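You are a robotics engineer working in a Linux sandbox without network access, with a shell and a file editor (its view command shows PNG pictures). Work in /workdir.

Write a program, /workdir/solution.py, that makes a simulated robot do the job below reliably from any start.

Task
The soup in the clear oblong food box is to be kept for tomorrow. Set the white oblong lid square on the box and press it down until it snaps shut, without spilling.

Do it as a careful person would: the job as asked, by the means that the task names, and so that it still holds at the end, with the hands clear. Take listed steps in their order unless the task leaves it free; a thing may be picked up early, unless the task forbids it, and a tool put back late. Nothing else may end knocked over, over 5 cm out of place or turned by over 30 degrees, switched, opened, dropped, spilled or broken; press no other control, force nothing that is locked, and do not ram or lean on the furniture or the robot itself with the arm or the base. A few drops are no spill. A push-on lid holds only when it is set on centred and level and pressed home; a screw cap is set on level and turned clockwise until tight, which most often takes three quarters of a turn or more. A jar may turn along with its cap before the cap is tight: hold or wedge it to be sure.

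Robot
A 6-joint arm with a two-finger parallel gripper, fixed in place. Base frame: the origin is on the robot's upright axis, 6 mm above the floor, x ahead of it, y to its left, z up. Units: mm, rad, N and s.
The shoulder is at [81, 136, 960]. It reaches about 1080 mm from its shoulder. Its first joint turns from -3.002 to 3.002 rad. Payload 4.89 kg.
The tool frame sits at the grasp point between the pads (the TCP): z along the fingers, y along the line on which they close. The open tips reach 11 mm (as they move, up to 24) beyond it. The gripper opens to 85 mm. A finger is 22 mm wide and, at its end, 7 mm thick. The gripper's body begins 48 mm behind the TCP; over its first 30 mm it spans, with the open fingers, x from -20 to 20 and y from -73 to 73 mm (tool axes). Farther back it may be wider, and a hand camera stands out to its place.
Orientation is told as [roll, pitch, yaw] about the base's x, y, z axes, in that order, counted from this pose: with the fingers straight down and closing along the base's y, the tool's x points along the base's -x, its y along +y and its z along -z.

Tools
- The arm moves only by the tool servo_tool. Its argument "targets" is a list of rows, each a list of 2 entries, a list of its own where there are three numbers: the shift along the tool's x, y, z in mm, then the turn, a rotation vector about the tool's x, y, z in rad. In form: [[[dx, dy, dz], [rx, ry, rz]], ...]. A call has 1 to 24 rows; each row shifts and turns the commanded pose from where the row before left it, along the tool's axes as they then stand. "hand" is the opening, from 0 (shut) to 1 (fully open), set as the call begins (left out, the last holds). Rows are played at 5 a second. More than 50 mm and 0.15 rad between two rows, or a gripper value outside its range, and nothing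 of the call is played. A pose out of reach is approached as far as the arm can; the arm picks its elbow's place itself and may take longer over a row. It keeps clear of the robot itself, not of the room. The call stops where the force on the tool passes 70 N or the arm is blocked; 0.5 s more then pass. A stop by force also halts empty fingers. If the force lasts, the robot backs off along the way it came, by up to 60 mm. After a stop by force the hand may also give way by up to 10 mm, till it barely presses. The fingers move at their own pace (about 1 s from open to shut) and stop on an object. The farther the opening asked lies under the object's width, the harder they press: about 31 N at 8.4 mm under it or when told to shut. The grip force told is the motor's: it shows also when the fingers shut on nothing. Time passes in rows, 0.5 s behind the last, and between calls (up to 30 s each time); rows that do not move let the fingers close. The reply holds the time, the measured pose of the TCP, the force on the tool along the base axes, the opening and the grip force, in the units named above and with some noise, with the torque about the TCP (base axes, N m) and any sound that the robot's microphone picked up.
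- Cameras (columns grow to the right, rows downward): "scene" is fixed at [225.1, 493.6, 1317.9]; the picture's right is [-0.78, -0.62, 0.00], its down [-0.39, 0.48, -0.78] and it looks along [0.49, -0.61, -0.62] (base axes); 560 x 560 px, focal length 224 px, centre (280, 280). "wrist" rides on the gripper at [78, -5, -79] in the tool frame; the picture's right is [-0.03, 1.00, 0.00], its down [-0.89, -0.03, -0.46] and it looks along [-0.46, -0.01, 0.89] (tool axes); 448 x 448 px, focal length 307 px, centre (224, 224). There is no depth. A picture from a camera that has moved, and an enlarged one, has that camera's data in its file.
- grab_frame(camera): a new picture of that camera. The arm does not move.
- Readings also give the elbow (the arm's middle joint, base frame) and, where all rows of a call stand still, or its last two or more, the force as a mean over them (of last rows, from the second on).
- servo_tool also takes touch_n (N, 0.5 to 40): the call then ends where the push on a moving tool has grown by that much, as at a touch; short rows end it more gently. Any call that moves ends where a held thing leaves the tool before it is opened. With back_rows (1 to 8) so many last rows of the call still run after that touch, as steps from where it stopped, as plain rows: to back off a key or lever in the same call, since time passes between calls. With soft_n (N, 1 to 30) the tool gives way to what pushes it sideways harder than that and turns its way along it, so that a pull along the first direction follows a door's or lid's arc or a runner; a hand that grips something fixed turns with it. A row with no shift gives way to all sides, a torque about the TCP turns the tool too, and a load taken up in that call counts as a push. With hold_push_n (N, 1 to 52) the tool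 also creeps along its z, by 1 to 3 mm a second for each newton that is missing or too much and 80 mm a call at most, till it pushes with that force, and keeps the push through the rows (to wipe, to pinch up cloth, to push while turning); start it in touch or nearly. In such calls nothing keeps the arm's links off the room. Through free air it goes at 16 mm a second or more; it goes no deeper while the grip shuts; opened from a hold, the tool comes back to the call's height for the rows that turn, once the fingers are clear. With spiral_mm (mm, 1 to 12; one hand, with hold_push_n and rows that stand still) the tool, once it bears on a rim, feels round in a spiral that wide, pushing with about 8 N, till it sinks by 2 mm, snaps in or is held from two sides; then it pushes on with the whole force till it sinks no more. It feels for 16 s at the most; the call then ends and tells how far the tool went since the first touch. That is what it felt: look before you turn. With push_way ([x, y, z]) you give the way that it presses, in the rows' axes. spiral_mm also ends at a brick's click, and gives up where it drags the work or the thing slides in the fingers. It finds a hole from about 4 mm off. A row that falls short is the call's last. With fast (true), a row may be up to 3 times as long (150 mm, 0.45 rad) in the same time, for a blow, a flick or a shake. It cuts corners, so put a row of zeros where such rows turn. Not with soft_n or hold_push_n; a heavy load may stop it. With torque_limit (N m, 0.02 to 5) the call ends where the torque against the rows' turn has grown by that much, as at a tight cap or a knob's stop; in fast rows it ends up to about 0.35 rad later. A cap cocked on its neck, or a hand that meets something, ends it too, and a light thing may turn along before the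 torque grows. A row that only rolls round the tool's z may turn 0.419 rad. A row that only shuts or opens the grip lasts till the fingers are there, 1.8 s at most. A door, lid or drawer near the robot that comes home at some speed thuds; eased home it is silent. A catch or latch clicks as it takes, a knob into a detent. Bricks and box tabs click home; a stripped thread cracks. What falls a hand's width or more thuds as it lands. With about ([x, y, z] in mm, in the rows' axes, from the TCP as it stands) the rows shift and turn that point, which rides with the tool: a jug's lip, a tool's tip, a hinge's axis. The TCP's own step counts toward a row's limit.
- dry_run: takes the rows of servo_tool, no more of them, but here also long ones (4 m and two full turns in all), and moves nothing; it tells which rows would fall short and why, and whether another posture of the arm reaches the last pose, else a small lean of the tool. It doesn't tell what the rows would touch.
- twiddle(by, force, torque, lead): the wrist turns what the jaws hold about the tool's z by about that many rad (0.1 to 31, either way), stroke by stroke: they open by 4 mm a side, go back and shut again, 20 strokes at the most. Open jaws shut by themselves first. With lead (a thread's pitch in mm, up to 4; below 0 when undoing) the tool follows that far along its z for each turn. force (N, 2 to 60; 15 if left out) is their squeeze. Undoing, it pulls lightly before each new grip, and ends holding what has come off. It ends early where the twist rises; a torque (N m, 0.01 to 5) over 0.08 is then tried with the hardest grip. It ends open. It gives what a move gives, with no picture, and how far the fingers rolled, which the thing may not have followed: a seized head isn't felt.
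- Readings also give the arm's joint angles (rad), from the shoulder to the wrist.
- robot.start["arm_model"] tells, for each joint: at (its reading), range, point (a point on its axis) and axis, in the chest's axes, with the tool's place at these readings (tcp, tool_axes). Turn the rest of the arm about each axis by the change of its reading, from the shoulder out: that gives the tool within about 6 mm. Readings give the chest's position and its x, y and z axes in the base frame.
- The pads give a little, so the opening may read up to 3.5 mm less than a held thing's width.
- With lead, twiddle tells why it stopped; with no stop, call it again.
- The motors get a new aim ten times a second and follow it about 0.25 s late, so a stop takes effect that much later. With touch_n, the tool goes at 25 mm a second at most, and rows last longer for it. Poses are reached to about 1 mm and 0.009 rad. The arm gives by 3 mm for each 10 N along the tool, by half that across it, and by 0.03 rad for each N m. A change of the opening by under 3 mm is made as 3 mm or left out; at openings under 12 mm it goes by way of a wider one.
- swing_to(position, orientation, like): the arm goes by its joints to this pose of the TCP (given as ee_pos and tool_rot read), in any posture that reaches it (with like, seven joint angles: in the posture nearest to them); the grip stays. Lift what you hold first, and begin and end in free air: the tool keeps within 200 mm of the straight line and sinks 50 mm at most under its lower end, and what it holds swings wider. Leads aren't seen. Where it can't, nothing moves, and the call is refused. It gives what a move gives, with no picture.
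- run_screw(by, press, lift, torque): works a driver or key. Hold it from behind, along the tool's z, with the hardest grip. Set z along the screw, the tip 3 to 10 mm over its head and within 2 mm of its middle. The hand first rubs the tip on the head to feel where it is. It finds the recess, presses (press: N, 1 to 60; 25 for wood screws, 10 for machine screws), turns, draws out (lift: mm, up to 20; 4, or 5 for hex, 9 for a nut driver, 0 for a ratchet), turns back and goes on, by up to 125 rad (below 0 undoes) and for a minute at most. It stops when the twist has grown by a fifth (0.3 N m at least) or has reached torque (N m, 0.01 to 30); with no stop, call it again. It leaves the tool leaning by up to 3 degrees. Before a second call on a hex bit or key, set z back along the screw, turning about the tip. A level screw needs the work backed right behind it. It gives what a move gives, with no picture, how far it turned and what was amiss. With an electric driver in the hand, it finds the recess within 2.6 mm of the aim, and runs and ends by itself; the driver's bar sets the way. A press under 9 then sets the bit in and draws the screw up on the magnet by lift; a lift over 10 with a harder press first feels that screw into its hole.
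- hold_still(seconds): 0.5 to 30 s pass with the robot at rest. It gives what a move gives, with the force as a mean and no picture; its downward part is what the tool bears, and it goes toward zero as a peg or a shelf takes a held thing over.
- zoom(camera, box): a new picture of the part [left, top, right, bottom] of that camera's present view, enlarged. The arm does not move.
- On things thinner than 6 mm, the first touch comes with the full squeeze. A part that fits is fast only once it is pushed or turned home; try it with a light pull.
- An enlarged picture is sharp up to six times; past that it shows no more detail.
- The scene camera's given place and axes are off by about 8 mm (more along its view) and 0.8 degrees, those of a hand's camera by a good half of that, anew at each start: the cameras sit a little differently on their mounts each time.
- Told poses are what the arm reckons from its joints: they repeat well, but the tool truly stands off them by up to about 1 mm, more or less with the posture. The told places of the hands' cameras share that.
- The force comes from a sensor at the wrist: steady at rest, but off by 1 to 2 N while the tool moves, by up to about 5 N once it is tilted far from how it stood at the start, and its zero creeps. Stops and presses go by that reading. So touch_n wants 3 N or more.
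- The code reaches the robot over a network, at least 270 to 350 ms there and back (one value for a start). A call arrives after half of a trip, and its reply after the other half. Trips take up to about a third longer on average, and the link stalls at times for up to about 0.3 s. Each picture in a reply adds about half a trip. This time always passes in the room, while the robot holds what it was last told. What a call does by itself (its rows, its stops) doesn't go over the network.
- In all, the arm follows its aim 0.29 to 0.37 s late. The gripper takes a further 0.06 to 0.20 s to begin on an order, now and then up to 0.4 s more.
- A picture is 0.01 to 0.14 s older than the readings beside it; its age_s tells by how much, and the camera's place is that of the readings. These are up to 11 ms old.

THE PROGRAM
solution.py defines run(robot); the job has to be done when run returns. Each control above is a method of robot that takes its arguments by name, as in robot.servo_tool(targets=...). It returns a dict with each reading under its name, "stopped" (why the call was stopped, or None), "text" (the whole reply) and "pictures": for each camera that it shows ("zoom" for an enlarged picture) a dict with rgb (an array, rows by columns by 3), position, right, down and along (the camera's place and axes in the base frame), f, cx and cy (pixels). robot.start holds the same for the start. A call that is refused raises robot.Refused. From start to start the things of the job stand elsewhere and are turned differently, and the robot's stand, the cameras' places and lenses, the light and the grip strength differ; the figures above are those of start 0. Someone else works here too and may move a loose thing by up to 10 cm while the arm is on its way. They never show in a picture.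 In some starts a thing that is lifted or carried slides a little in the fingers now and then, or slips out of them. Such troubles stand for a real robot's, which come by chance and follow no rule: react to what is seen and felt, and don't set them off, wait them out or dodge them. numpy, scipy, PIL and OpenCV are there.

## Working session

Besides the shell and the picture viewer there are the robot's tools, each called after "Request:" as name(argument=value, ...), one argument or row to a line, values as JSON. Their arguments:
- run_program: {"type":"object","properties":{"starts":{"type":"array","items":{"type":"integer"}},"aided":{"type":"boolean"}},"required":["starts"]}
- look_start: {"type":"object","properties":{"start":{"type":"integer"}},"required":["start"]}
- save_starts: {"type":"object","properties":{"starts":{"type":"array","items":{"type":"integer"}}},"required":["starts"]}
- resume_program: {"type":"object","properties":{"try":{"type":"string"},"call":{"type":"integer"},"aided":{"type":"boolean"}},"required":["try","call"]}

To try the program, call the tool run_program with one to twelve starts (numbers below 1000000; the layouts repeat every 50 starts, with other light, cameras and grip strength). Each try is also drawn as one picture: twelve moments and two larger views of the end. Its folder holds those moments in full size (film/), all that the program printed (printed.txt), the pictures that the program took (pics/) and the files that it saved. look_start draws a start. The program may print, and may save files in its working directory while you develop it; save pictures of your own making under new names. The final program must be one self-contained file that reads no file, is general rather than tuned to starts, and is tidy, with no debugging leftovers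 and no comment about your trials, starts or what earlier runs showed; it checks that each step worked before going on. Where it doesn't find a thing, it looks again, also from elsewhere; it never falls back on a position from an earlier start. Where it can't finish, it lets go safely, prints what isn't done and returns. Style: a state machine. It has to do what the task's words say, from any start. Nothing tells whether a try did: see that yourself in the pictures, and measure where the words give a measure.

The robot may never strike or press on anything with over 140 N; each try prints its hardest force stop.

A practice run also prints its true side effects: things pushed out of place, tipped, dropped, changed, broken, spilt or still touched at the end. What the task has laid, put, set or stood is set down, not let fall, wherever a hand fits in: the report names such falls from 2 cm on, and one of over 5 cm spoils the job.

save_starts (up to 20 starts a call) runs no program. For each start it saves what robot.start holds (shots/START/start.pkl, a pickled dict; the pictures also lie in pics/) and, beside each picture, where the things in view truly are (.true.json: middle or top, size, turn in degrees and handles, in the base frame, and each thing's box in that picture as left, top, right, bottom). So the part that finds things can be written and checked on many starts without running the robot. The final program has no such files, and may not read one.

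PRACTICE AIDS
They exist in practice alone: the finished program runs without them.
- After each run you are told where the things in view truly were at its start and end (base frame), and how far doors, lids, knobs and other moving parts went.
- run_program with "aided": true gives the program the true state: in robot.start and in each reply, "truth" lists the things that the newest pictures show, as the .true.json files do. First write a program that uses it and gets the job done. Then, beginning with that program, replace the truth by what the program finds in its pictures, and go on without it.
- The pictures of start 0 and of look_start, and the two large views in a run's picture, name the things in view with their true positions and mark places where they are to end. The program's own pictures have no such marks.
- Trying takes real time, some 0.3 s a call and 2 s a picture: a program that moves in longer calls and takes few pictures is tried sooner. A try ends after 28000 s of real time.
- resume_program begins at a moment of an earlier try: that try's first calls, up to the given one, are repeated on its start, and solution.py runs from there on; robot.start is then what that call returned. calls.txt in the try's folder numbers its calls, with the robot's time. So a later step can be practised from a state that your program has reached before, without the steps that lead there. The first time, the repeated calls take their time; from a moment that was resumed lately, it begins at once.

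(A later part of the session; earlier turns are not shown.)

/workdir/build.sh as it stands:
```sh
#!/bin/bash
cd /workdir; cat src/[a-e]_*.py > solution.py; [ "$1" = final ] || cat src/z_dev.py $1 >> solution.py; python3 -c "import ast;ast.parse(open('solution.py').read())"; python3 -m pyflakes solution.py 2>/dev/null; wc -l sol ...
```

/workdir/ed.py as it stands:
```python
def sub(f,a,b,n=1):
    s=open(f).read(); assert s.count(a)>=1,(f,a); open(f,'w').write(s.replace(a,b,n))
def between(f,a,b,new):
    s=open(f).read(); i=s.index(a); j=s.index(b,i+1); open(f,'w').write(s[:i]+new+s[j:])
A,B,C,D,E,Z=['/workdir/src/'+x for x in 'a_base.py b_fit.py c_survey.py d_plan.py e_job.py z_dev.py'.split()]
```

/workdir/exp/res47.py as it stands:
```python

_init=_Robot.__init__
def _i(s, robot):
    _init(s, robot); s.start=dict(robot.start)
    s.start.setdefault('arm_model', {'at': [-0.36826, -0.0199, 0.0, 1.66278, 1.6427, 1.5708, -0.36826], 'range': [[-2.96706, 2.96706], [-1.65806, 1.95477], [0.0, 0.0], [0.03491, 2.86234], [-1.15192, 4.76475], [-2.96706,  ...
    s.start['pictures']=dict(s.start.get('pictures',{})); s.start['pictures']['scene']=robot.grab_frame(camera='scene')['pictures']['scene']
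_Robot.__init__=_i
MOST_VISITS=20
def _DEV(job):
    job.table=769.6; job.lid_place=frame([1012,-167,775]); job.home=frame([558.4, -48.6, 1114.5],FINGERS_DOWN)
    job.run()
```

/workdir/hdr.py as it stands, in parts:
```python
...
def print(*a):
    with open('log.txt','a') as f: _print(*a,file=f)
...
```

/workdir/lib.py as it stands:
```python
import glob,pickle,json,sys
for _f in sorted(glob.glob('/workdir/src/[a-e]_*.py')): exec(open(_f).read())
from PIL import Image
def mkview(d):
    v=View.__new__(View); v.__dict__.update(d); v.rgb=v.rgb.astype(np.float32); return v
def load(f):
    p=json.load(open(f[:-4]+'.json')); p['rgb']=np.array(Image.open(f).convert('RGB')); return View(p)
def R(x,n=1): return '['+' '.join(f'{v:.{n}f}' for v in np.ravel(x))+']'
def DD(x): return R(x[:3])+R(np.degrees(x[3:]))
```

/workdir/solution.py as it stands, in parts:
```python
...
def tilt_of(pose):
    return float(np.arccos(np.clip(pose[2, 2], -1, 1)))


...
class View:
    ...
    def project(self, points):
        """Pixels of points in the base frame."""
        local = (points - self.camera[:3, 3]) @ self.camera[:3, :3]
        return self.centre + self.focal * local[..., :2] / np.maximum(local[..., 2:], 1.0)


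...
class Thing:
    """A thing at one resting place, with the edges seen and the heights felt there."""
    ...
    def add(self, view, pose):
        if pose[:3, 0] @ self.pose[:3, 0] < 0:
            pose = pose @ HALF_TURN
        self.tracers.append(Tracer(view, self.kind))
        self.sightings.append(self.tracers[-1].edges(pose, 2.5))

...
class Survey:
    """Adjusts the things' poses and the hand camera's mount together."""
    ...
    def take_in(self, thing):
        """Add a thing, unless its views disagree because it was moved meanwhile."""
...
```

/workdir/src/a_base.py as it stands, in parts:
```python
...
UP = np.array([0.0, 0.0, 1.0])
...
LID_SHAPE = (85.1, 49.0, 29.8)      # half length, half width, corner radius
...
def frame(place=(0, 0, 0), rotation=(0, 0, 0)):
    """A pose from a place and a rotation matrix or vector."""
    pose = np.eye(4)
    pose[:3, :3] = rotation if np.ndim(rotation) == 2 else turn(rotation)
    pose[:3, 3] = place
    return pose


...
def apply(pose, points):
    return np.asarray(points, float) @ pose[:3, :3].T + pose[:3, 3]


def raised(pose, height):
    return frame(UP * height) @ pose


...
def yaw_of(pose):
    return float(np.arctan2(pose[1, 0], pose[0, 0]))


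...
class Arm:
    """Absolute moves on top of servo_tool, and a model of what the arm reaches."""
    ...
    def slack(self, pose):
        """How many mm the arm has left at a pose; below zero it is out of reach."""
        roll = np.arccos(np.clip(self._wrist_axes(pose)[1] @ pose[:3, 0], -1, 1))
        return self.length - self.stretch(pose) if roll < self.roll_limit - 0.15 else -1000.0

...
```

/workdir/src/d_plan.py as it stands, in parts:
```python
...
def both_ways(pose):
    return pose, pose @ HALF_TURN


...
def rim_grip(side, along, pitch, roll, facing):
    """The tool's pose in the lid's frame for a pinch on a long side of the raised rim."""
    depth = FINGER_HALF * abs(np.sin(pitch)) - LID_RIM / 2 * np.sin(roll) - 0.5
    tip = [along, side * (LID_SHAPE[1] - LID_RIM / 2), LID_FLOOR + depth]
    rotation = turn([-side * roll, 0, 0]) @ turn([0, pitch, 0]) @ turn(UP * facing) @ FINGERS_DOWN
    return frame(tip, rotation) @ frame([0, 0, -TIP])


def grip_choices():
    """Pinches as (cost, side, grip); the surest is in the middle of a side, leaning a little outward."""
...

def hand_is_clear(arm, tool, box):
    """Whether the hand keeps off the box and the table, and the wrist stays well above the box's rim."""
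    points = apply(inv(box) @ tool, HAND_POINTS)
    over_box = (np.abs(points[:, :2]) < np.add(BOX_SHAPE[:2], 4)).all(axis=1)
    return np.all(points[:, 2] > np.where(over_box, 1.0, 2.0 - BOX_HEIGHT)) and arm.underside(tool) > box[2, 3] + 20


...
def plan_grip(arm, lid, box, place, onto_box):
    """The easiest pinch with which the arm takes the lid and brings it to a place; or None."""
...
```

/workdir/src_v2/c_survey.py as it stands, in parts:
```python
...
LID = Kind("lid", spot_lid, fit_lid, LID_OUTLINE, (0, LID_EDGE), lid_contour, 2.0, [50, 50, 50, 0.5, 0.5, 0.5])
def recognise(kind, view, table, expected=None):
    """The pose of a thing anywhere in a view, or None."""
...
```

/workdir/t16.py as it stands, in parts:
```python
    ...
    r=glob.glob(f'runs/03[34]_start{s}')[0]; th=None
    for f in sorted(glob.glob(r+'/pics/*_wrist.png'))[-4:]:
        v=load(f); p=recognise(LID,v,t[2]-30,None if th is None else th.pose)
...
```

View /tmp/m.png

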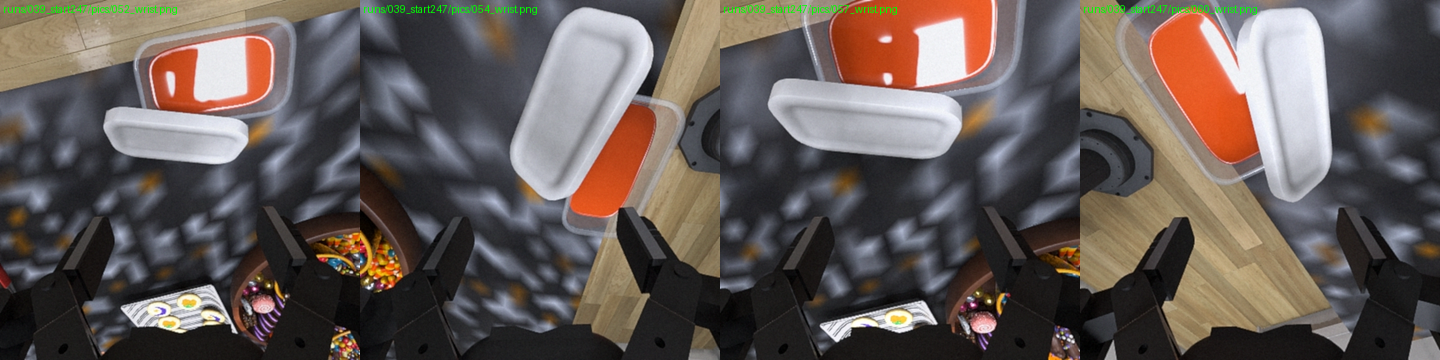

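```bash
cd /workdir && cat > t18.py <<'EOF'
from lib import *
class Rb: pass
rb=Rb(); rb.start=pickle.load(open('shots/47/start.pkl','rb')); arm=Arm(rb)
table=769; box=frame([838,-16,table+60.5],UP*np.radians(-90))
p=recognise(LID,load('runs/039_start247/pics/054_wrist.png'),table); lid=frame([902,-67,809],p[:3,:3])@frame(UP*-8.3)
q=recognise(LID,load('runs/034_start47/pics/022_wrist.png'),769); place=frame([1003,-169,table+5.1],UP*yaw_of(q))
c=Counter()
for cost,side,grip in grip_choices():
    pick=lid@grip; roll=round(abs(np.arcsin(grip[1,2])),1)
    c[side,float(roll),bool(arm.slack(raised(pick,35))>3),bool(hand_is_clear(arm,pick,box)),any(arm.slack(g@grip)>3 for g in both_ways(place))]+=1
print(R(lid[:3,1],2)); [print(k,v) for k,v in sorted(c.items())]
for roll in (.2,.3,.4,.5,.6): print(roll,[[int(arm.slack(raised(lid@rim_grip(s,0,0,roll,f),35))) for f in (0,np.pi)] for s in (1,-1)])
EOF
python3 t18.py
```

```text
[-0.69 0.18 0.70]
(-1, 0.1, False, False, False) 4
(-1, 0.1, False, False, True) 236
(-1, 0.2, False, False, True) 310
(-1, 0.3, False, False, True) 110
(1, 0.1, False, False, True) 82
(1, 0.1, False, True, False) 4
(1, 0.1, False, True, True) 154
(1, 0.2, False, False, True) 42
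(1, 0.2, False, True, True) 268
(1, 0.3, False, True, True) 110
0.2 [[-71, -71], [-218, -218]]
0.3 [[-45, -45], [-238, -238]]
0.4 [[-17, -17], [-257, -257]]
0.5 [[10, 10], [-274, -274]]
0.6 [[39, 39], [-289, -289]]
```

```bash
cd /workdir && cat > e_.py <<'EOF'
from ed import *
sub(D,'''def hand_is_clear(''','''def end_choices():
    """Pinches on an end of the raised rim, as a last resort for a lid whose sides are out of reach."""
    for pitch, side, facing in itertools.product((0.25, -0.25, 0.42, -0.42, 0.58, -0.58), (1, -1), (0, np.pi)):
        end = frame(rotation=UP * np.pi / 2) @ frame([0, side * (LID_SHAPE[0] - LID_SHAPE[1]), 0])
        yield 50.0, side, end @ rim_grip(side, 0, pitch, 0.08, facing)


def hand_is_clear(''')
sub(D,"in grip_choices():","in itertools.chain(grip_choices(), [] if onto_box else end_choices()):")
EOF
python3 e_.py; rm e_.py; cat >> t18.py <<'EOF'
p=plan_grip(arm,lid,box,place,False); print(p and (R(apply(p.grip,[0,0,24])),R(p.grip[:3,2],2),arm.slack(lid@p.grip),arm.slack(p.goal@p.grip)))
EOF
python3 t18.py | tail -1; sed 's/frame(\[1012,-167,775\])/frame([1003,-169,775],UP*1.35)/' exp/res47.py > exp/res247.py; grep -o "job.lid_place=[^;]*" exp/res247.py; ./build.sh exp/res247.py
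```

```text
('[-79.1 0.0 17.7]', '[0.07 -0.55 -0.83]', np.float64(20.680378801928782), np.float64(105.67278812664324))
job.lid_place=frame([1003,-169,775],UP*1.35)
1207 solution.py
```

Request:
resume_program(
  try="039_start247",
  call=45,
  aided=true,
)

```text
start 247: the program ran to its end; ended at 318 s after 106 calls; force stops 0; side effects: none; picture: runs/040_start247/film.png
truly, at the start (base frame, mm): food box middle [838.0, -16.0, 799.0], turned -90.0 degrees
truly, at the end (base frame, mm): food box middle [842.0, -13.0, 799.0], turned -90.0 degrees; lid middle [842.0, -13.0, 828.0], turned -90.0 degrees
The lid is on the box and has snapped shut.
```

```bash
cd /workdir && cp final_v1.py solution.py; r=$(ls -d runs/*_start247 | tail -1); echo $r; grep -v "'hand': 1.0" $r/log.txt | cut -c1-170 | head -36
```

```text
runs/040_start247
measure_box #0 t=0
  take_in True box [838 -16 799] tilt 0 err [0.5 0.2 -8.3] 0.1 slope [0.000 0.000] sup [0.83 0.75 0.76 0.73] M [0.8 -2.2 -3.7][0.0 0.5 0.1]
measure_lid #10 t=117.9
  take_in True lid [902 -67 809] tilt 45 err [-0.9 0.5 -6.3] -0.3 slope [-0.004 0.682] sup [0.64 0.72 0.68 0.68] M [0.1 -2.1 -4.3][0.1 0.6 0.1]
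fetch #19 t=138.0
  plan (1, '[-79.1 0.0 17.7]', '[0.07 -0.55]', 31, 99, 0.05) 0.1s
    #20 17 {'hand': 0.28} [910.6 -152.6 855.8] [0.056 0.171 -0.293] F [-0.4 0.0 -0.2] gap 23.7 0.2
  lid_unmoved True 0.67
    #22 7 {'touch_n': 3.0} [895.1 -148.0 838.3] [0.056 0.169 -0.294] F [-0.4 -0.8 0.3] gap 23.7 0.1
    #23 6 {} [891.3 -147.7 833.2] [0.056 0.171 -0.293] F [-0.3 -0.3 -0.1] gap 23.7 0.2
    #24 2 {'hand': 0.0} [891.3 -147.8 833.6] [0.059 0.170 -0.293] F [-0.5 -0.8 0.9] gap 12.5 64.0
    #25 3 {} [891.4 -147.4 848.4] [0.056 0.171 -0.294] F [0.1 0.4 -0.9] gap 12.5 63.8
  grip change [0.0 0.0 0.0][-0.0 0.0 0.0] share 0.62 gap 12.5 63.8 [909 -70 821] tilt 40 err [-7.9 3.3 -3.4] 10.7 slope [-0.003 0.682]
    #27 5 {} [890.7 -146.7 922.9] [0.056 0.171 -0.294] F [0.1 0.3 -0.3] gap 12.5 63.8
put_back #27 t=154.1
    #28 2 {} [890.7 -146.8 922.9] [0.056 0.171 -0.294] F [0.0 0.3 0.0] gap 12.5 63.4
    #29 13 {} [972.1 -245.6 890.1] [0.091 -0.580 -0.274] F [-0.7 -0.5 -0.1] gap 12.5 63.9
  grip change [-0.0 0.0 0.0][0.0 -0.0 0.0] share 0.52 gap 12.5 63.9 [1006 -171 869] tilt 7 err [-3.1 1.0 -8.7] 7.2 slope [-0.004 -0.002]
    #31 5 {} [971.5 -245.2 828.1] [0.091 -0.578 -0.274] F [0.8 -0.6 0.0] gap 12.5 63.9
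    #32 13 {'touch_n': 3.0} [971.6 -245.4 819.6] [0.091 -0.578 -0.274] F [0.3 -2.0 0.3] gap 12.5 62.9
  #32 STOP stopped in row 6: the force on the tool changed by as much as was aske [] [0.3 -2.0 0.3]
let_go #32 t=163.5
    #33 2 {'hand': 0.28} [971.6 -245.4 819.6] [0.091 -0.578 -0.274] F [-0.1 -2.1 0.2] gap 23.7 0.0
    #34 4 {} [971.5 -245.2 849.1] [0.091 -0.578 -0.274] F [0.4 -1.3 -0.4] gap 23.7 0.1
measure_lid #34 t=167.0
  take_in True lid [1004 -171 782] tilt 3 err [0.2 0.1 0.0] -0.4 slope [-0.060 -0.011] sup [1.00 1.00 1.00 1.00] M [0.4 1.3 -10.6][0.1 0.5 0.1]
feel_lid #42 t=184.0
    #43 19 {'hand': 0.0} [999.7 -169.3 821.9] [0.002 -0.201 -0.175] F [0.2 -0.4 -0.4] gap 0.0 47.9
  lid_unmoved True 1.0
    #45 17 {'touch_n': 3.0} [999.9 -169.4 811.9] [0.002 -0.199 -0.175] F [0.2 -0.3 1.0] gap 0.0 48.1
  #45 STOP stopped in row 10: the force on the tool changed by as much as was ask [] [0.2 -0.3 1.0]
  touch -0.25 over table 16.6 lean 0.2
    #46 2 {} [999.6 -169.4 846.8] [0.002 -0.201 -0.175] F [0.2 -0.4 -0.4] gap 0.0 47.8
  felt lid [1004 -171 782] tilt 3 err [0.3 0.1 -0.6] -0.4 slope [-0.060 -0.013] box [838 -16 799] tilt 0 err [0.3 0.3 -1.4] -0.0 slope [0.000 0.000] dz -0.8 M [0.5 1.0 -1
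grasp #46 t=194.2
  box_unmoved False True 0
```

```bash
cd /workdir && ./build.sh final && cp solution.py final_v2.py && awk 'length>120' solution.py; grep -n "open(\|pickle\|truth\|_DEV" solution.py; sed -n '/-- planning/,/def measure_box/p' solution.py; grep -n "def upend" -A75 solution.py | cut -d- -f2-
```

```text
1128 solution.py
# ---------------------------------------------------------------- planning

PINCH_GAP = 24.0
CARRY_HEIGHT = 22.0         # of the lid's skirt over the box's rim
SKIRT_INSIDE = 45.5
UPEND_LEAN = 0.58
ON_EDGE = frame(UP * LID_SHAPE[1], [-np.pi / 2, 0, 0])      # from lying on its back to standing
TOPPLE_RUN = 75.0           # how far from where it stood a toppled lid comes to lie

# Steps that lead the lid on: the pinched side's shift toward the tab, outward and up, the lift of
# the other side (rad), the mm for each row, and whether a touch on the way means a miss.
LEAD_IN = [((5.0, 0.0, CARRY_HEIGHT), 0.0, 10.0, True),
           ((5.0, 0.0, 3.5), 0.0, 3.0, True),
           ((-3.0, 0.0, 3.5), 0.0, 2.0, False),
           ((-2.5, 5.0, 2.0), 0.18, 2.0, False),
           ((-2.5, 5.0, -3.5), 0.18, 2.0, True),
           ((-2.5, -3.2, -3.5), 0.18, 2.0, False),
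           ((-2.5, -3.5, -4.0), 0.09, 2.0, False),
           ((-2.5, -3.5, -4.0), 0.0, 2.0, False)]

# Outer points of the nearly shut fingers, their links, the hand's body, its cameras and the wrist.
HAND_POINTS = np.array([(sx * x, sy * y, z)
                        for x, y, z in [(11, 19, 24), (12, 22, 5), (19, 36, -15), (21, 48, -30), (21, 60, -45),
                                        (40, 60, -75), (100, 25, -60), (100, 25, -105), (55, 55, -200)]
                        for sx in (-1, 0, 1) for sy in (-1, 0, 1)], float)


def both_ways(pose):
    return pose, pose @ HALF_TURN


def is_on_edge(lid):
    return tilt_of(lid) > 1.4


def lead_in(seat, side):
    """The lid's poses on its way onto a seat, when it is pinched on that side."""
    hinge = [0, side * SKIRT_INSIDE, 0]
    return [seat @ frame([x, side * y, z]) @ about(hinge, [-side * lift, 0, 0]) for (x, y, z), lift, *_ in LEAD_IN]


def rim_grip(side, along, pitch, roll, facing):
    """The tool's pose in the lid's frame for a pinch on a long side of the raised rim."""
    depth = FINGER_HALF * abs(np.sin(pitch)) - LID_RIM / 2 * np.sin(roll) - 0.5
    tip = [along, side * (LID_SHAPE[1] - LID_RIM / 2), LID_FLOOR + depth]
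    rotation = turn([-side * roll, 0, 0]) @ turn([0, pitch, 0]) @ turn(UP * facing) @ FINGERS_DOWN
    return frame(tip, rotation) @ frame([0, 0, -TIP])


def grip_choices():
    """Pinches as (cost, side, grip); the surest is in the middle of a side, leaning a little outward."""
    shapes = itertools.product((0, 14, -14, 28, -28),
                               (0, 0.13, -0.13, 0.19, -0.19, 0.25, -0.25, 0.35, -0.35, 0.5, -0.5),
                               (0.08, 0.12, 0.16, 0.2, 0.25, 0.3))
    for cost, shape in sorted((abs(a) / 28 + (p / 0.13) ** 2 + r / 0.04, (a, p, r)) for a, p, r in shapes):
        for side, facing in itertools.product((1, -1), (0, np.pi)):
            yield cost, side, rim_grip(side, *shape, facing)


def end_choices():
    """Pinches on an end of the raised rim, as a last resort for a lid whose sides are out of reach."""
    for pitch, side, facing in itertools.product((0.25, -0.25, 0.42, -0.42, 0.58, -0.58), (1, -1), (0, np.pi)):
        end = frame(rotation=UP * np.pi / 2) @ frame([0, side * (LID_SHAPE[0] - LID_SHAPE[1]), 0])
        yield 50.0, side, end @ rim_grip(side, 0, pitch, 0.08, facing)


def hand_is_clear(arm, tool, box):
    """Whether the hand keeps off the box and the table, and the wrist stays well above the box's rim."""
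    points = apply(inv(box) @ tool, HAND_POINTS)
    over_box = (np.abs(points[:, :2]) < np.add(BOX_SHAPE[:2], 4)).all(axis=1)
    return np.all(points[:, 2] > np.where(over_box, 1.0, 2.0 - BOX_HEIGHT)) and arm.underside(tool) > box[2, 3] + 20


Plan = namedtuple("Plan", "side grip goal")


def plan_grip(arm, lid, box, place, onto_box):
    """The easiest pinch with which the arm takes the lid and brings it to a place; or None."""
    best, best_cost = None, np.inf
    for cost, side, grip in itertools.chain(grip_choices(), [] if onto_box else end_choices()):
        if cost >= best_cost:
            break
        pick = lid @ grip
        if arm.slack(raised(pick, 35)) < 3 or not hand_is_clear(arm, pick, box):
            continue
        for goal in both_ways(place):
            way = lead_in(goal, side) if onto_box else [goal]
            slack = min(arm.slack(pose @ grip) for pose in way + [lid])
            total = cost + 0.3 * abs(arm.swing(pick, goal @ grip)) + 0.02 * max(0.0, 25 - slack)
            total += 20 * (1 + pick[2, 2])
            if slack > 3 and total < best_cost and hand_is_clear(arm, goal @ grip, box):
                best, best_cost = Plan(side, grip, goal), total
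    return best


def plan_end_grip(arm, lid, box, goals, lean):
    """For a lid on its back: a pinch on an end of its skirt, leaning toward a long edge.

    Returns the lid's pose, with y toward that edge, and a plan that brings it to one of the goals; or None.
    """
    height = LID_HEIGHT - LID_HOLLOW + FINGER_HALF * np.sin(lean) + 1.5
    choices = []
    for pose, end, facing, goal in itertools.product(both_ways(lid), (1, -1), (np.pi / 2, -np.pi / 2), goals):
        rotation = turn([lean, 0, 0]) @ turn(UP * facing) @ FINGERS_DOWN
        grip = frame([end * LID_SHAPE[0], 0, height], rotation) @ frame([0, 0, -TIP])
        tools = [pose @ grip, raised(pose, 35) @ grip, goal @ grip]
        if all(arm.slack(tool) > 3 and hand_is_clear(arm, tool, box) for tool in tools):
            choices.append((abs(arm.swing(tools[0], tools[-1])), pose, Plan(end, grip, goal)))
    return min(choices, key=lambda choice: choice[0])[1:] if choices else None


def plan_upending(arm, lid, box, spot):
    """As plan_end_grip: to stand the lid on edge beside a spot or, failing that, to lay it on the spot."""
    across = frame(spot, UP * (arm.bearing(spot) + np.pi / 2))
    stands = [across @ frame(rotation=UP * yaw) @ frame([0, -TOPPLE_RUN, 0]) @ ON_EDGE
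              for yaw in (1.05, -1.05, 1.3, -1.3, 1.55, -1.55)]
    places = [across @ frame(rotation=UP * yaw) for yaw in (2.6, -2.6)]
    ways = [(stands, UPEND_LEAN), (places, 0.15), (places, 0.3), (places, UPEND_LEAN)]
    return next(filter(None, (plan_end_grip(arm, lid, box, *way) for way in ways)), None)


# ---------------------------------------------------------------- the job

FIRST_LOOK = (20, 0, 200)    # the thing's place in the tool's frame
# Closer looks: the tool's yaw from the arm's bearing, and the thing's place in the tool's frame.
LOOKS = {"box": [(-1.9, (25, 40, 125)), (0.0, (15, -45, 110)), (1.9, (25, 40, 125))],
         "lid": [(1.9, (35, 30, 135)), (0.0, (35, -30, 130)), (-1.9, (35, 30, 135))]}
LYING_TILT = 0.059          # the lid on a table stands on its tab
LYING_HEIGHT = 5.1
# A small and a large slide in the fingers: its spread (mm, rad) and the support that it needs in a picture.
SLIDES = [([0.4, 0.1, 0.1, 0.005, 0.003, 0.002], 0.6), ([3.0, 0.2, 3.0, 0.005, 0.05, 0.002], 0.66)]
PRESS_LIMITS = (54.0, 58.0, 62.0)
MOST_VISITS = 40


class Setback(Exception):
    """A move was stopped, or the lid is no longer in the fingers."""


class Stuck(Exception):
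    """The job cannot be carried on."""


class Job:
    """A state machine: each state is a method that returns the next one, or None at the end."""

    def __init__(self, robot):
        self.robot = robot
        self.arm = Arm(robot)
        self.home = self.arm.pose
        self.survey = Survey()
        self.table = USUAL_TABLE
        self.box = self.lid = None
        self.box_is_sure = self.lid_is_sure = False
        self.watch = None
        self.alarms = 0
        self.last_seen = {}
        self.lid_place = None
        self.doubted_place = np.full(2, np.inf)
        self.plan = None
        self.presses = 0

    def run(self):
        state, visits = self.measure_box, Counter()
        try:
            while state:
                visits[state] += 1
                if visits[state] > MOST_VISITS:
                    raise Stuck(f"the step '{state.__name__}' keeps failing")
                try:
                    state = state()
                except Setback:
                    state = self.recover
        except (Stuck, self.robot.Refused) as reason:
            self.give_up(reason)

    # ---- states

    def measure_box(self):
885:    def upend(self):
        """Stand a lid that lies on its back on its long edge, or first move it to where that can be done."""
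        middle, floor = self.lid.pose[:2, 3], LID_HEIGHT - LID_HOLLOW
        if self.lid_place is None:
            self.table = self.touch(np.r_[middle, self.table + floor], 30)[2] - floor
        lid = frame([*middle, self.table], UP * yaw_of(self.lid.pose))
        spot = np.r_[self.free_place(room=245)[:2, 3], self.table]
        choice = plan_upending(self.arm, lid, self.seat(), spot)
        if choice is None:
            raise Stuck("it lies on its back and cannot be turned over there")
        lid, self.plan = choice
        if not self.pick_up(lid):
            return self.measure_lid
        goal = self.plan.goal
        place = goal @ inv(ON_EDGE) if is_on_edge(goal) else goal
        self.carry_across(place)
        if is_on_edge(goal):
            self.carry(*[self.lifted(place) @ frame(rotation=[-k * np.pi / 24, 0, 0]) for k in range(13)])
        self.carry(raised(goal, 10), step=10.0)
        self.arm.feel(raised(self.arm.aim, -18))
        return self.topple if is_on_edge(goal) else self.let_go

    def topple(self):
        """Let the standing lid go, reach over it and tip it onto its hollow side."""
        stand, self.plan = self.plan.goal, None
        self.last_seen["lid"] = apply(stand, UP * TOPPLE_RUN)
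        self.arm.set_gap(PINCH_GAP)
        self.go(self.arm.aim @ frame(UP * -50), step=10.0)
        points = apply(stand, [(0, -90, 60), (0, -90, -32), (0, -38, -32), (0, -38, 22)])
        way = [self.arm.pointing_at(point, (0, 0, TIP), self.arm.bearing(point)) for point in points]
        self.go(*way[:3], step=20.0, hand=0.0)
        self.go(way[3], step=5.0)
        return self.measure_lid

    def press(self):
        """Press the lid's middle harder and harder until it snaps."""
        if self.presses == len(PRESS_LIMITS):
            raise Stuck("it sits on the box but no snap was heard under a firm push")
        self.touch(apply(self.lid.pose, UP * LID_FLOOR), 10)
        start, limit = self.arm.aim, PRESS_LIMITS[self.presses]
        self.presses += 1
        for _ in range(18):
            snapped = self.arm.snapped
            if self.arm.bear_down(2.0) > limit or snapped or self.arm.reply["stopped"]:
                break
        self.go(self.arm.within_reach(raised(start, 20)), step=10.0)
        return self.measure_lid

    def finish(self):
        self.withdraw()
        print("The lid is on the box and has snapped shut.")

    def recover(self):
        """After a stop or a slip: free the hand, and trust no place any more."""
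        self.box_is_sure = self.lid_is_sure = False
        if self.plan is None:
            self.go(self.arm.within_reach(raised(self.arm.aim, 30)), step=10.0)
            return self.measure_lid if self.box else self.measure_box
        if self.holding():
            return self.put_back
        print("The lid is not in the fingers; looking for it again.")
        return self.topple if is_on_edge(self.plan.goal) and is_on_edge(self.held_lid()) else self.let_go

    def give_up(self, reason):
        print(f"Not done: the lid is not snapped shut on the box, because {reason}.")
        try:
            if self.holding():
                self.arm.feel(raised(self.arm.aim, self.table + TIP - self.arm.aim[2, 3]), step=3.0)
                self.arm.set_gap(PINCH_GAP)
            self.withdraw()
        except (Setback, self.robot.Refused):
            print("The hand could not be drawn back all the way.")

    # ---- looking

    def look(self):
```

Request:
run_program(
  starts=[7003,7111,7215,7318,7423,7526,7634,7739,7843,7947,8002,8109],
)

```text
start 7003: the program ran to its end; ended at 180 s after 82 calls; force stops 0; side effects: none; picture: runs/041_start7003/film.png
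truly, at the start (base frame, mm): food box middle [970.0, 306.0, 780.0], turned 93.0 degrees
truly, at the end (base frame, mm): food box middle [973.0, 309.0, 780.0], turned 93.0 degrees
The lid is on the box and has snapped shut.

start 7111: the program ran to its end; ended at 172 s after 80 calls; force stops 0; side effects: none; picture: runs/041_start7111/film.png
truly, at the start (base frame, mm): food box middle [829.0, 181.0, 793.0], turned -15.0 degrees
truly, at the end (base frame, mm): food box middle [827.0, 185.0, 794.0], turned -15.0 degrees
The lid is on the box and has snapped shut.

start 7215: the program ran to its end; ended at 162 s after 76 calls; force stops 0; side effects: none; picture: runs/041_start7215/film.png
truly, at the start (base frame, mm): food box middle [830.0, 137.0, 793.0], turned 119.0 degrees
truly, at the end (base frame, mm): food box middle [832.0, 141.0, 793.0], turned 119.0 degrees
The lid is on the box and has snapped shut.

start 7318: the program ran to its end; ended at 168 s after 78 calls; force stops 0; side effects: none; picture: runs/041_start7318/film.png
truly, at the start (base frame, mm): food box middle [944.0, 152.0, 794.0], turned 3.0 degrees
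truly, at the end (base frame, mm): food box middle [942.0, 156.0, 794.0], turned 2.0 degrees
The lid is on the box and has snapped shut.

start 7423: the program ran to its end; ended at 151 s after 72 calls; force stops 0; side effects: none; picture: runs/041_start7423/film.png
truly, at the start (base frame, mm): food box middle [912.0, -13.0, 795.0], turned 149.0 degrees
truly, at the end (base frame, mm): food box middle [911.0, -8.0, 795.0], turned 149.0 degrees
The lid is on the box and has snapped shut.

start 7526: the program ran to its end; ended at 158 s after 71 calls; force stops 0; side effects: none; picture: runs/041_start7526/film.png
truly, at the start (base frame, mm): food box middle [862.0, 376.0, 786.0], turned -67.0 degrees
truly, at the end (base frame, mm): food box middle [864.0, 381.0, 786.0], turned -67.0 degrees
The lid is on the box and has snapped shut.

start 7634: the program ran to its end; ended at 417 s after 191 calls; force stops 0; side effects: none; picture: runs/041_start7634/film.png
truly, at the start (base frame, mm): food box middle [864.0, 190.0, 791.0], turned -17.0 degrees
truly, at the end (base frame, mm): food box middle [863.0, 193.0, 791.0], turned -17.0 degrees
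The lid is not in the fingers; looking for it again.
The lid is not in the fingers; looking for it again.
The lid is not in the fingers; looking for it again.
The lid is on the box and has snapped shut.

start 7739: the program ran to its end; ended at 159 s after 75 calls; force stops 0; side effects: none; picture: runs/041_start7739/film.png
truly, at the start (base frame, mm): food box middle [940.0, 347.0, 783.0], turned 106.0 degrees
truly, at the end (base frame, mm): food box middle [943.0, 351.0, 783.0], turned 106.0 degrees
The lid is on the box and has snapped shut.

start 7843: the program ran to its end; ended at 145 s after 71 calls; force stops 0; side effects: none; picture: runs/041_start7843/film.png
truly, at the start (base frame, mm): food box middle [868.0, 191.0, 782.0], turned -21.0 degrees
truly, at the end (base frame, mm): food box middle [867.0, 196.0, 782.0], turned -21.0 degrees
The lid is on the box and has snapped shut.

start 7947: the program ran to its end; ended at 306 s after 145 calls; force stops 0; side effects: none; picture: runs/041_start7947/film.png
truly, at the start (base frame, mm): food box middle [838.0, -15.0, 799.0], turned -90.0 degrees; lid middle [1003.0, -170.0, 782.0], turned -106.0 degrees
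truly, at the end (base frame, mm): food box middle [834.0, -13.0, 799.0], turned -90.0 degrees; lid middle [834.0, -13.0, 828.0], turned -90.0 degrees
The lid is not in the fingers; looking for it again.
The lid is not in the fingers; looking for it again.
The lid is not in the fingers; looking for it again.
The lid is on the box and has snapped shut.

start 8002: the program ran to its end; ended at 710 s after 325 calls; force stops 0; side effects: none; picture: runs/041_start8002/film.png
truly, at the start (base frame, mm): food box middle [994.0, 293.0, 793.0], turned -83.0 degrees
truly, at the end (base frame, mm): food box middle [999.0, 295.0, 793.0], turned -83.0 degrees
The lid is not in the fingers; looking for it again.
The lid is not in the fingers; looking for it again.
The lid is not in the fingers; looking for it again.
The lid is not in the fingers; looking for it again.
The lid is not in the fingers; looking for it again.
The lid is not in the fingers; looking for it again.
The lid is on the box and has snapped shut.

start 8109: the program ran to its end; ended at 158 s after 71 calls; force stops 0; side effects: none; picture: runs/041_start8109/film.png
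truly, at the start (base frame, mm): food box middle [913.0, -62.0, 788.0], turned -144.0 degrees
truly, at the end (base frame, mm): food box middle [918.0, -64.0, 788.0], turned -144.0 degrees
The lid is on the box and has snapped shut.
```

```bash
cd /workdir && cmp solution.py final_v2.py && cmp solution.py runs/041_start8109/solution.py && echo "solution.py is the version that was run" && cat > t19.py <<'EOF'
from lib import *
T={7003:(973,309,780,93),7111:(827,185,794,-15),7215:(832,141,793,119),7318:(942,156,794,2),7423:(911,-8,795,149),7526:(864,381,786,-67),7634:(863,193,791,-17),7739:(943,351,783,106),7843:(867,196,782,-21),7947:(834,-13,799,-90),8002:(999,295,793,-83),8109:(918,-64,788,-144)}
tiles=[]
for s,t in T.items():
    r=f'runs/041_start{s}'; th=None; fs=sorted(glob.glob(r+'/pics/*_wrist.png'))[-4:]
    for f in fs:
        v=load(f); p=recognise(LID,v,t[2]-30,None if th is None else th.pose)
        if p is None: continue
        th=th or Thing(LID,p); th.add(v,p)
    S=Survey(); S.take_in(th)
    print(s,len(th.tracers),'lid - true box xy',R(apply(th.pose,[0,0,8.3])[:2]-t[:2]),'yaw',round((np.degrees(yaw_of(th.pose))-t[3]+90)%180-90,1),'tilt',round(np.degrees(tilt_of(th.pose)),1))
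    sc=load(sorted(glob.glob(r+'/pics/*_scene.png'))[0]); im=Image.open(sorted(glob.glob(r+'/film/*.png'))[-1]).convert('RGB')
    k=im.size[1]/sc.rgb.shape[0]; u,w=sc.project(np.array(t[:3],float)+UP*15)*k
    a=np.array(im.crop([int(x) for x in (u-50*k,w-50*k,u+50*k,w+50*k)]).resize((250,250),Image.BICUBIC)); cv2.putText(a,str(s),(3,14),0,.5,(0,255,0),1)
    tiles+=[a,np.array(Image.open(fs[-1]).convert('RGB').resize((250,250)))]
Image.fromarray(np.vstack([np.hstack(tiles[i:i+6]) for i in range(0,24,6)])).save('/tmp/m.png')
EOF
python3 t19.py
```

```text
solution.py is the version that was run
7003 4 lid - true box xy [-0.2 -0.3] yaw -0.3 tilt 0.3
7111 4 lid - true box xy [0.5 -1.1] yaw 0.6 tilt 0.5
7215 4 lid - true box xy [0.4 0.8] yaw 0.2 tilt 0.1
7318 4 lid - true box xy [-0.2 0.1] yaw -0.0 tilt 0.3
7423 4 lid - true box xy [-1.4 -1.0] yaw 0.1 tilt 0.2
7526 4 lid - true box xy [-0.1 -0.3] yaw 0.3 tilt 0.2
7634 4 lid - true box xy [-0.1 0.5] yaw -0.0 tilt 0.3
7739 4 lid - true box xy [1.0 -0.5] yaw 0.4 tilt 0.3
7843 4 lid - true box xy [1.0 -1.1] yaw 0.5 tilt 0.1
7947 4 lid - true box xy [0.4 0.1] yaw -0.3 tilt 0.2
8002 4 lid - true box xy [0.1 0.5] yaw 0.3 tilt 0.2
8109 4 lid - true box xy [-0.7 -1.7] yaw -0.0 tilt 0.2
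```

View /tmp/m.png

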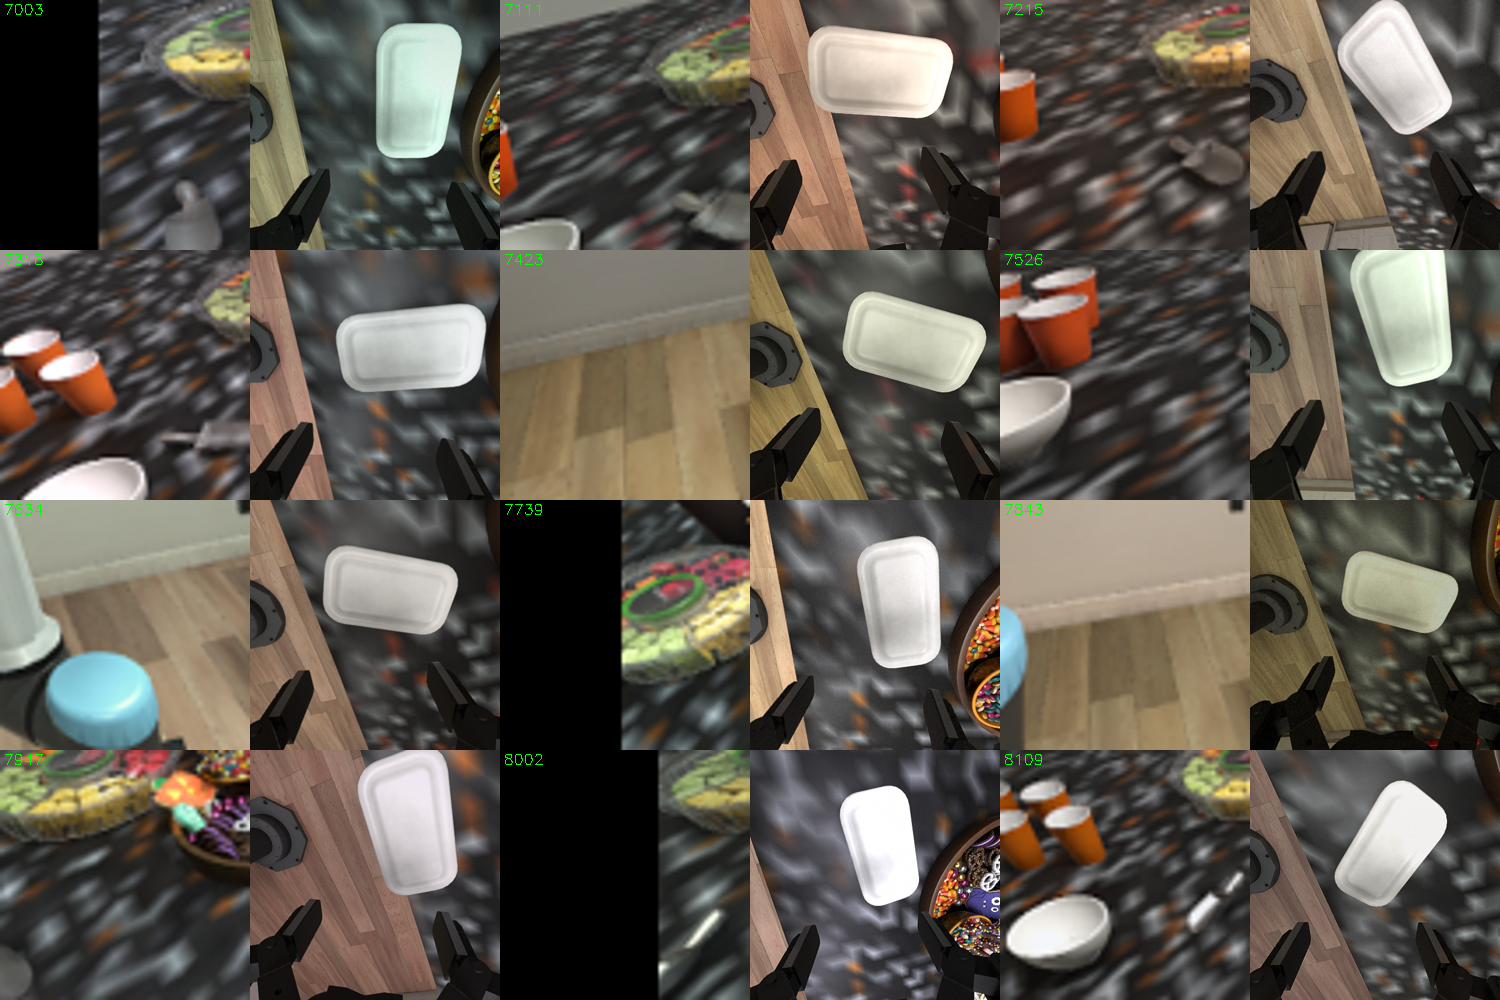

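View /workdir/runs/041_start8002/film.png

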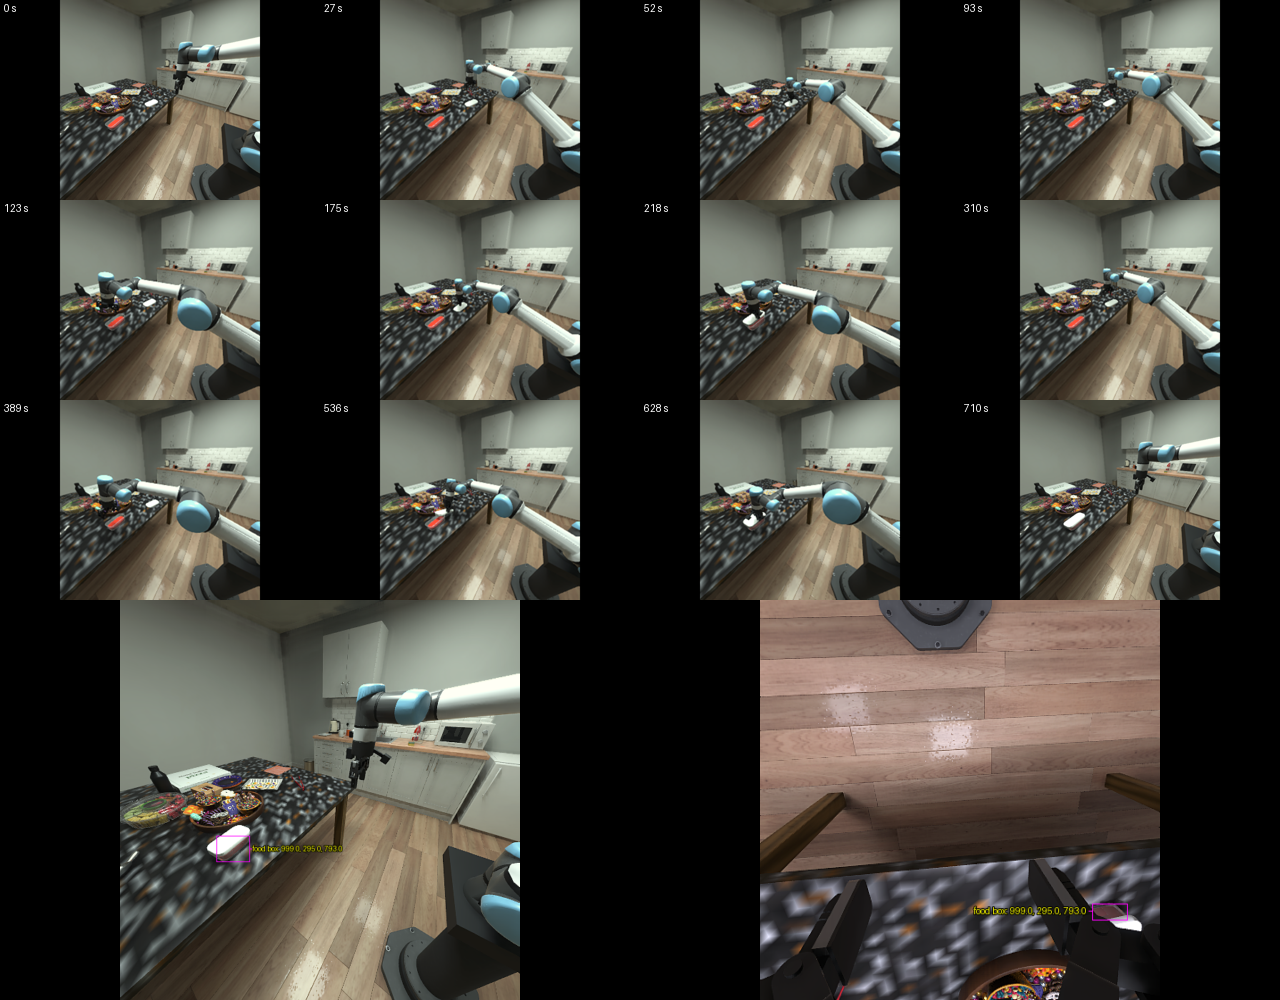

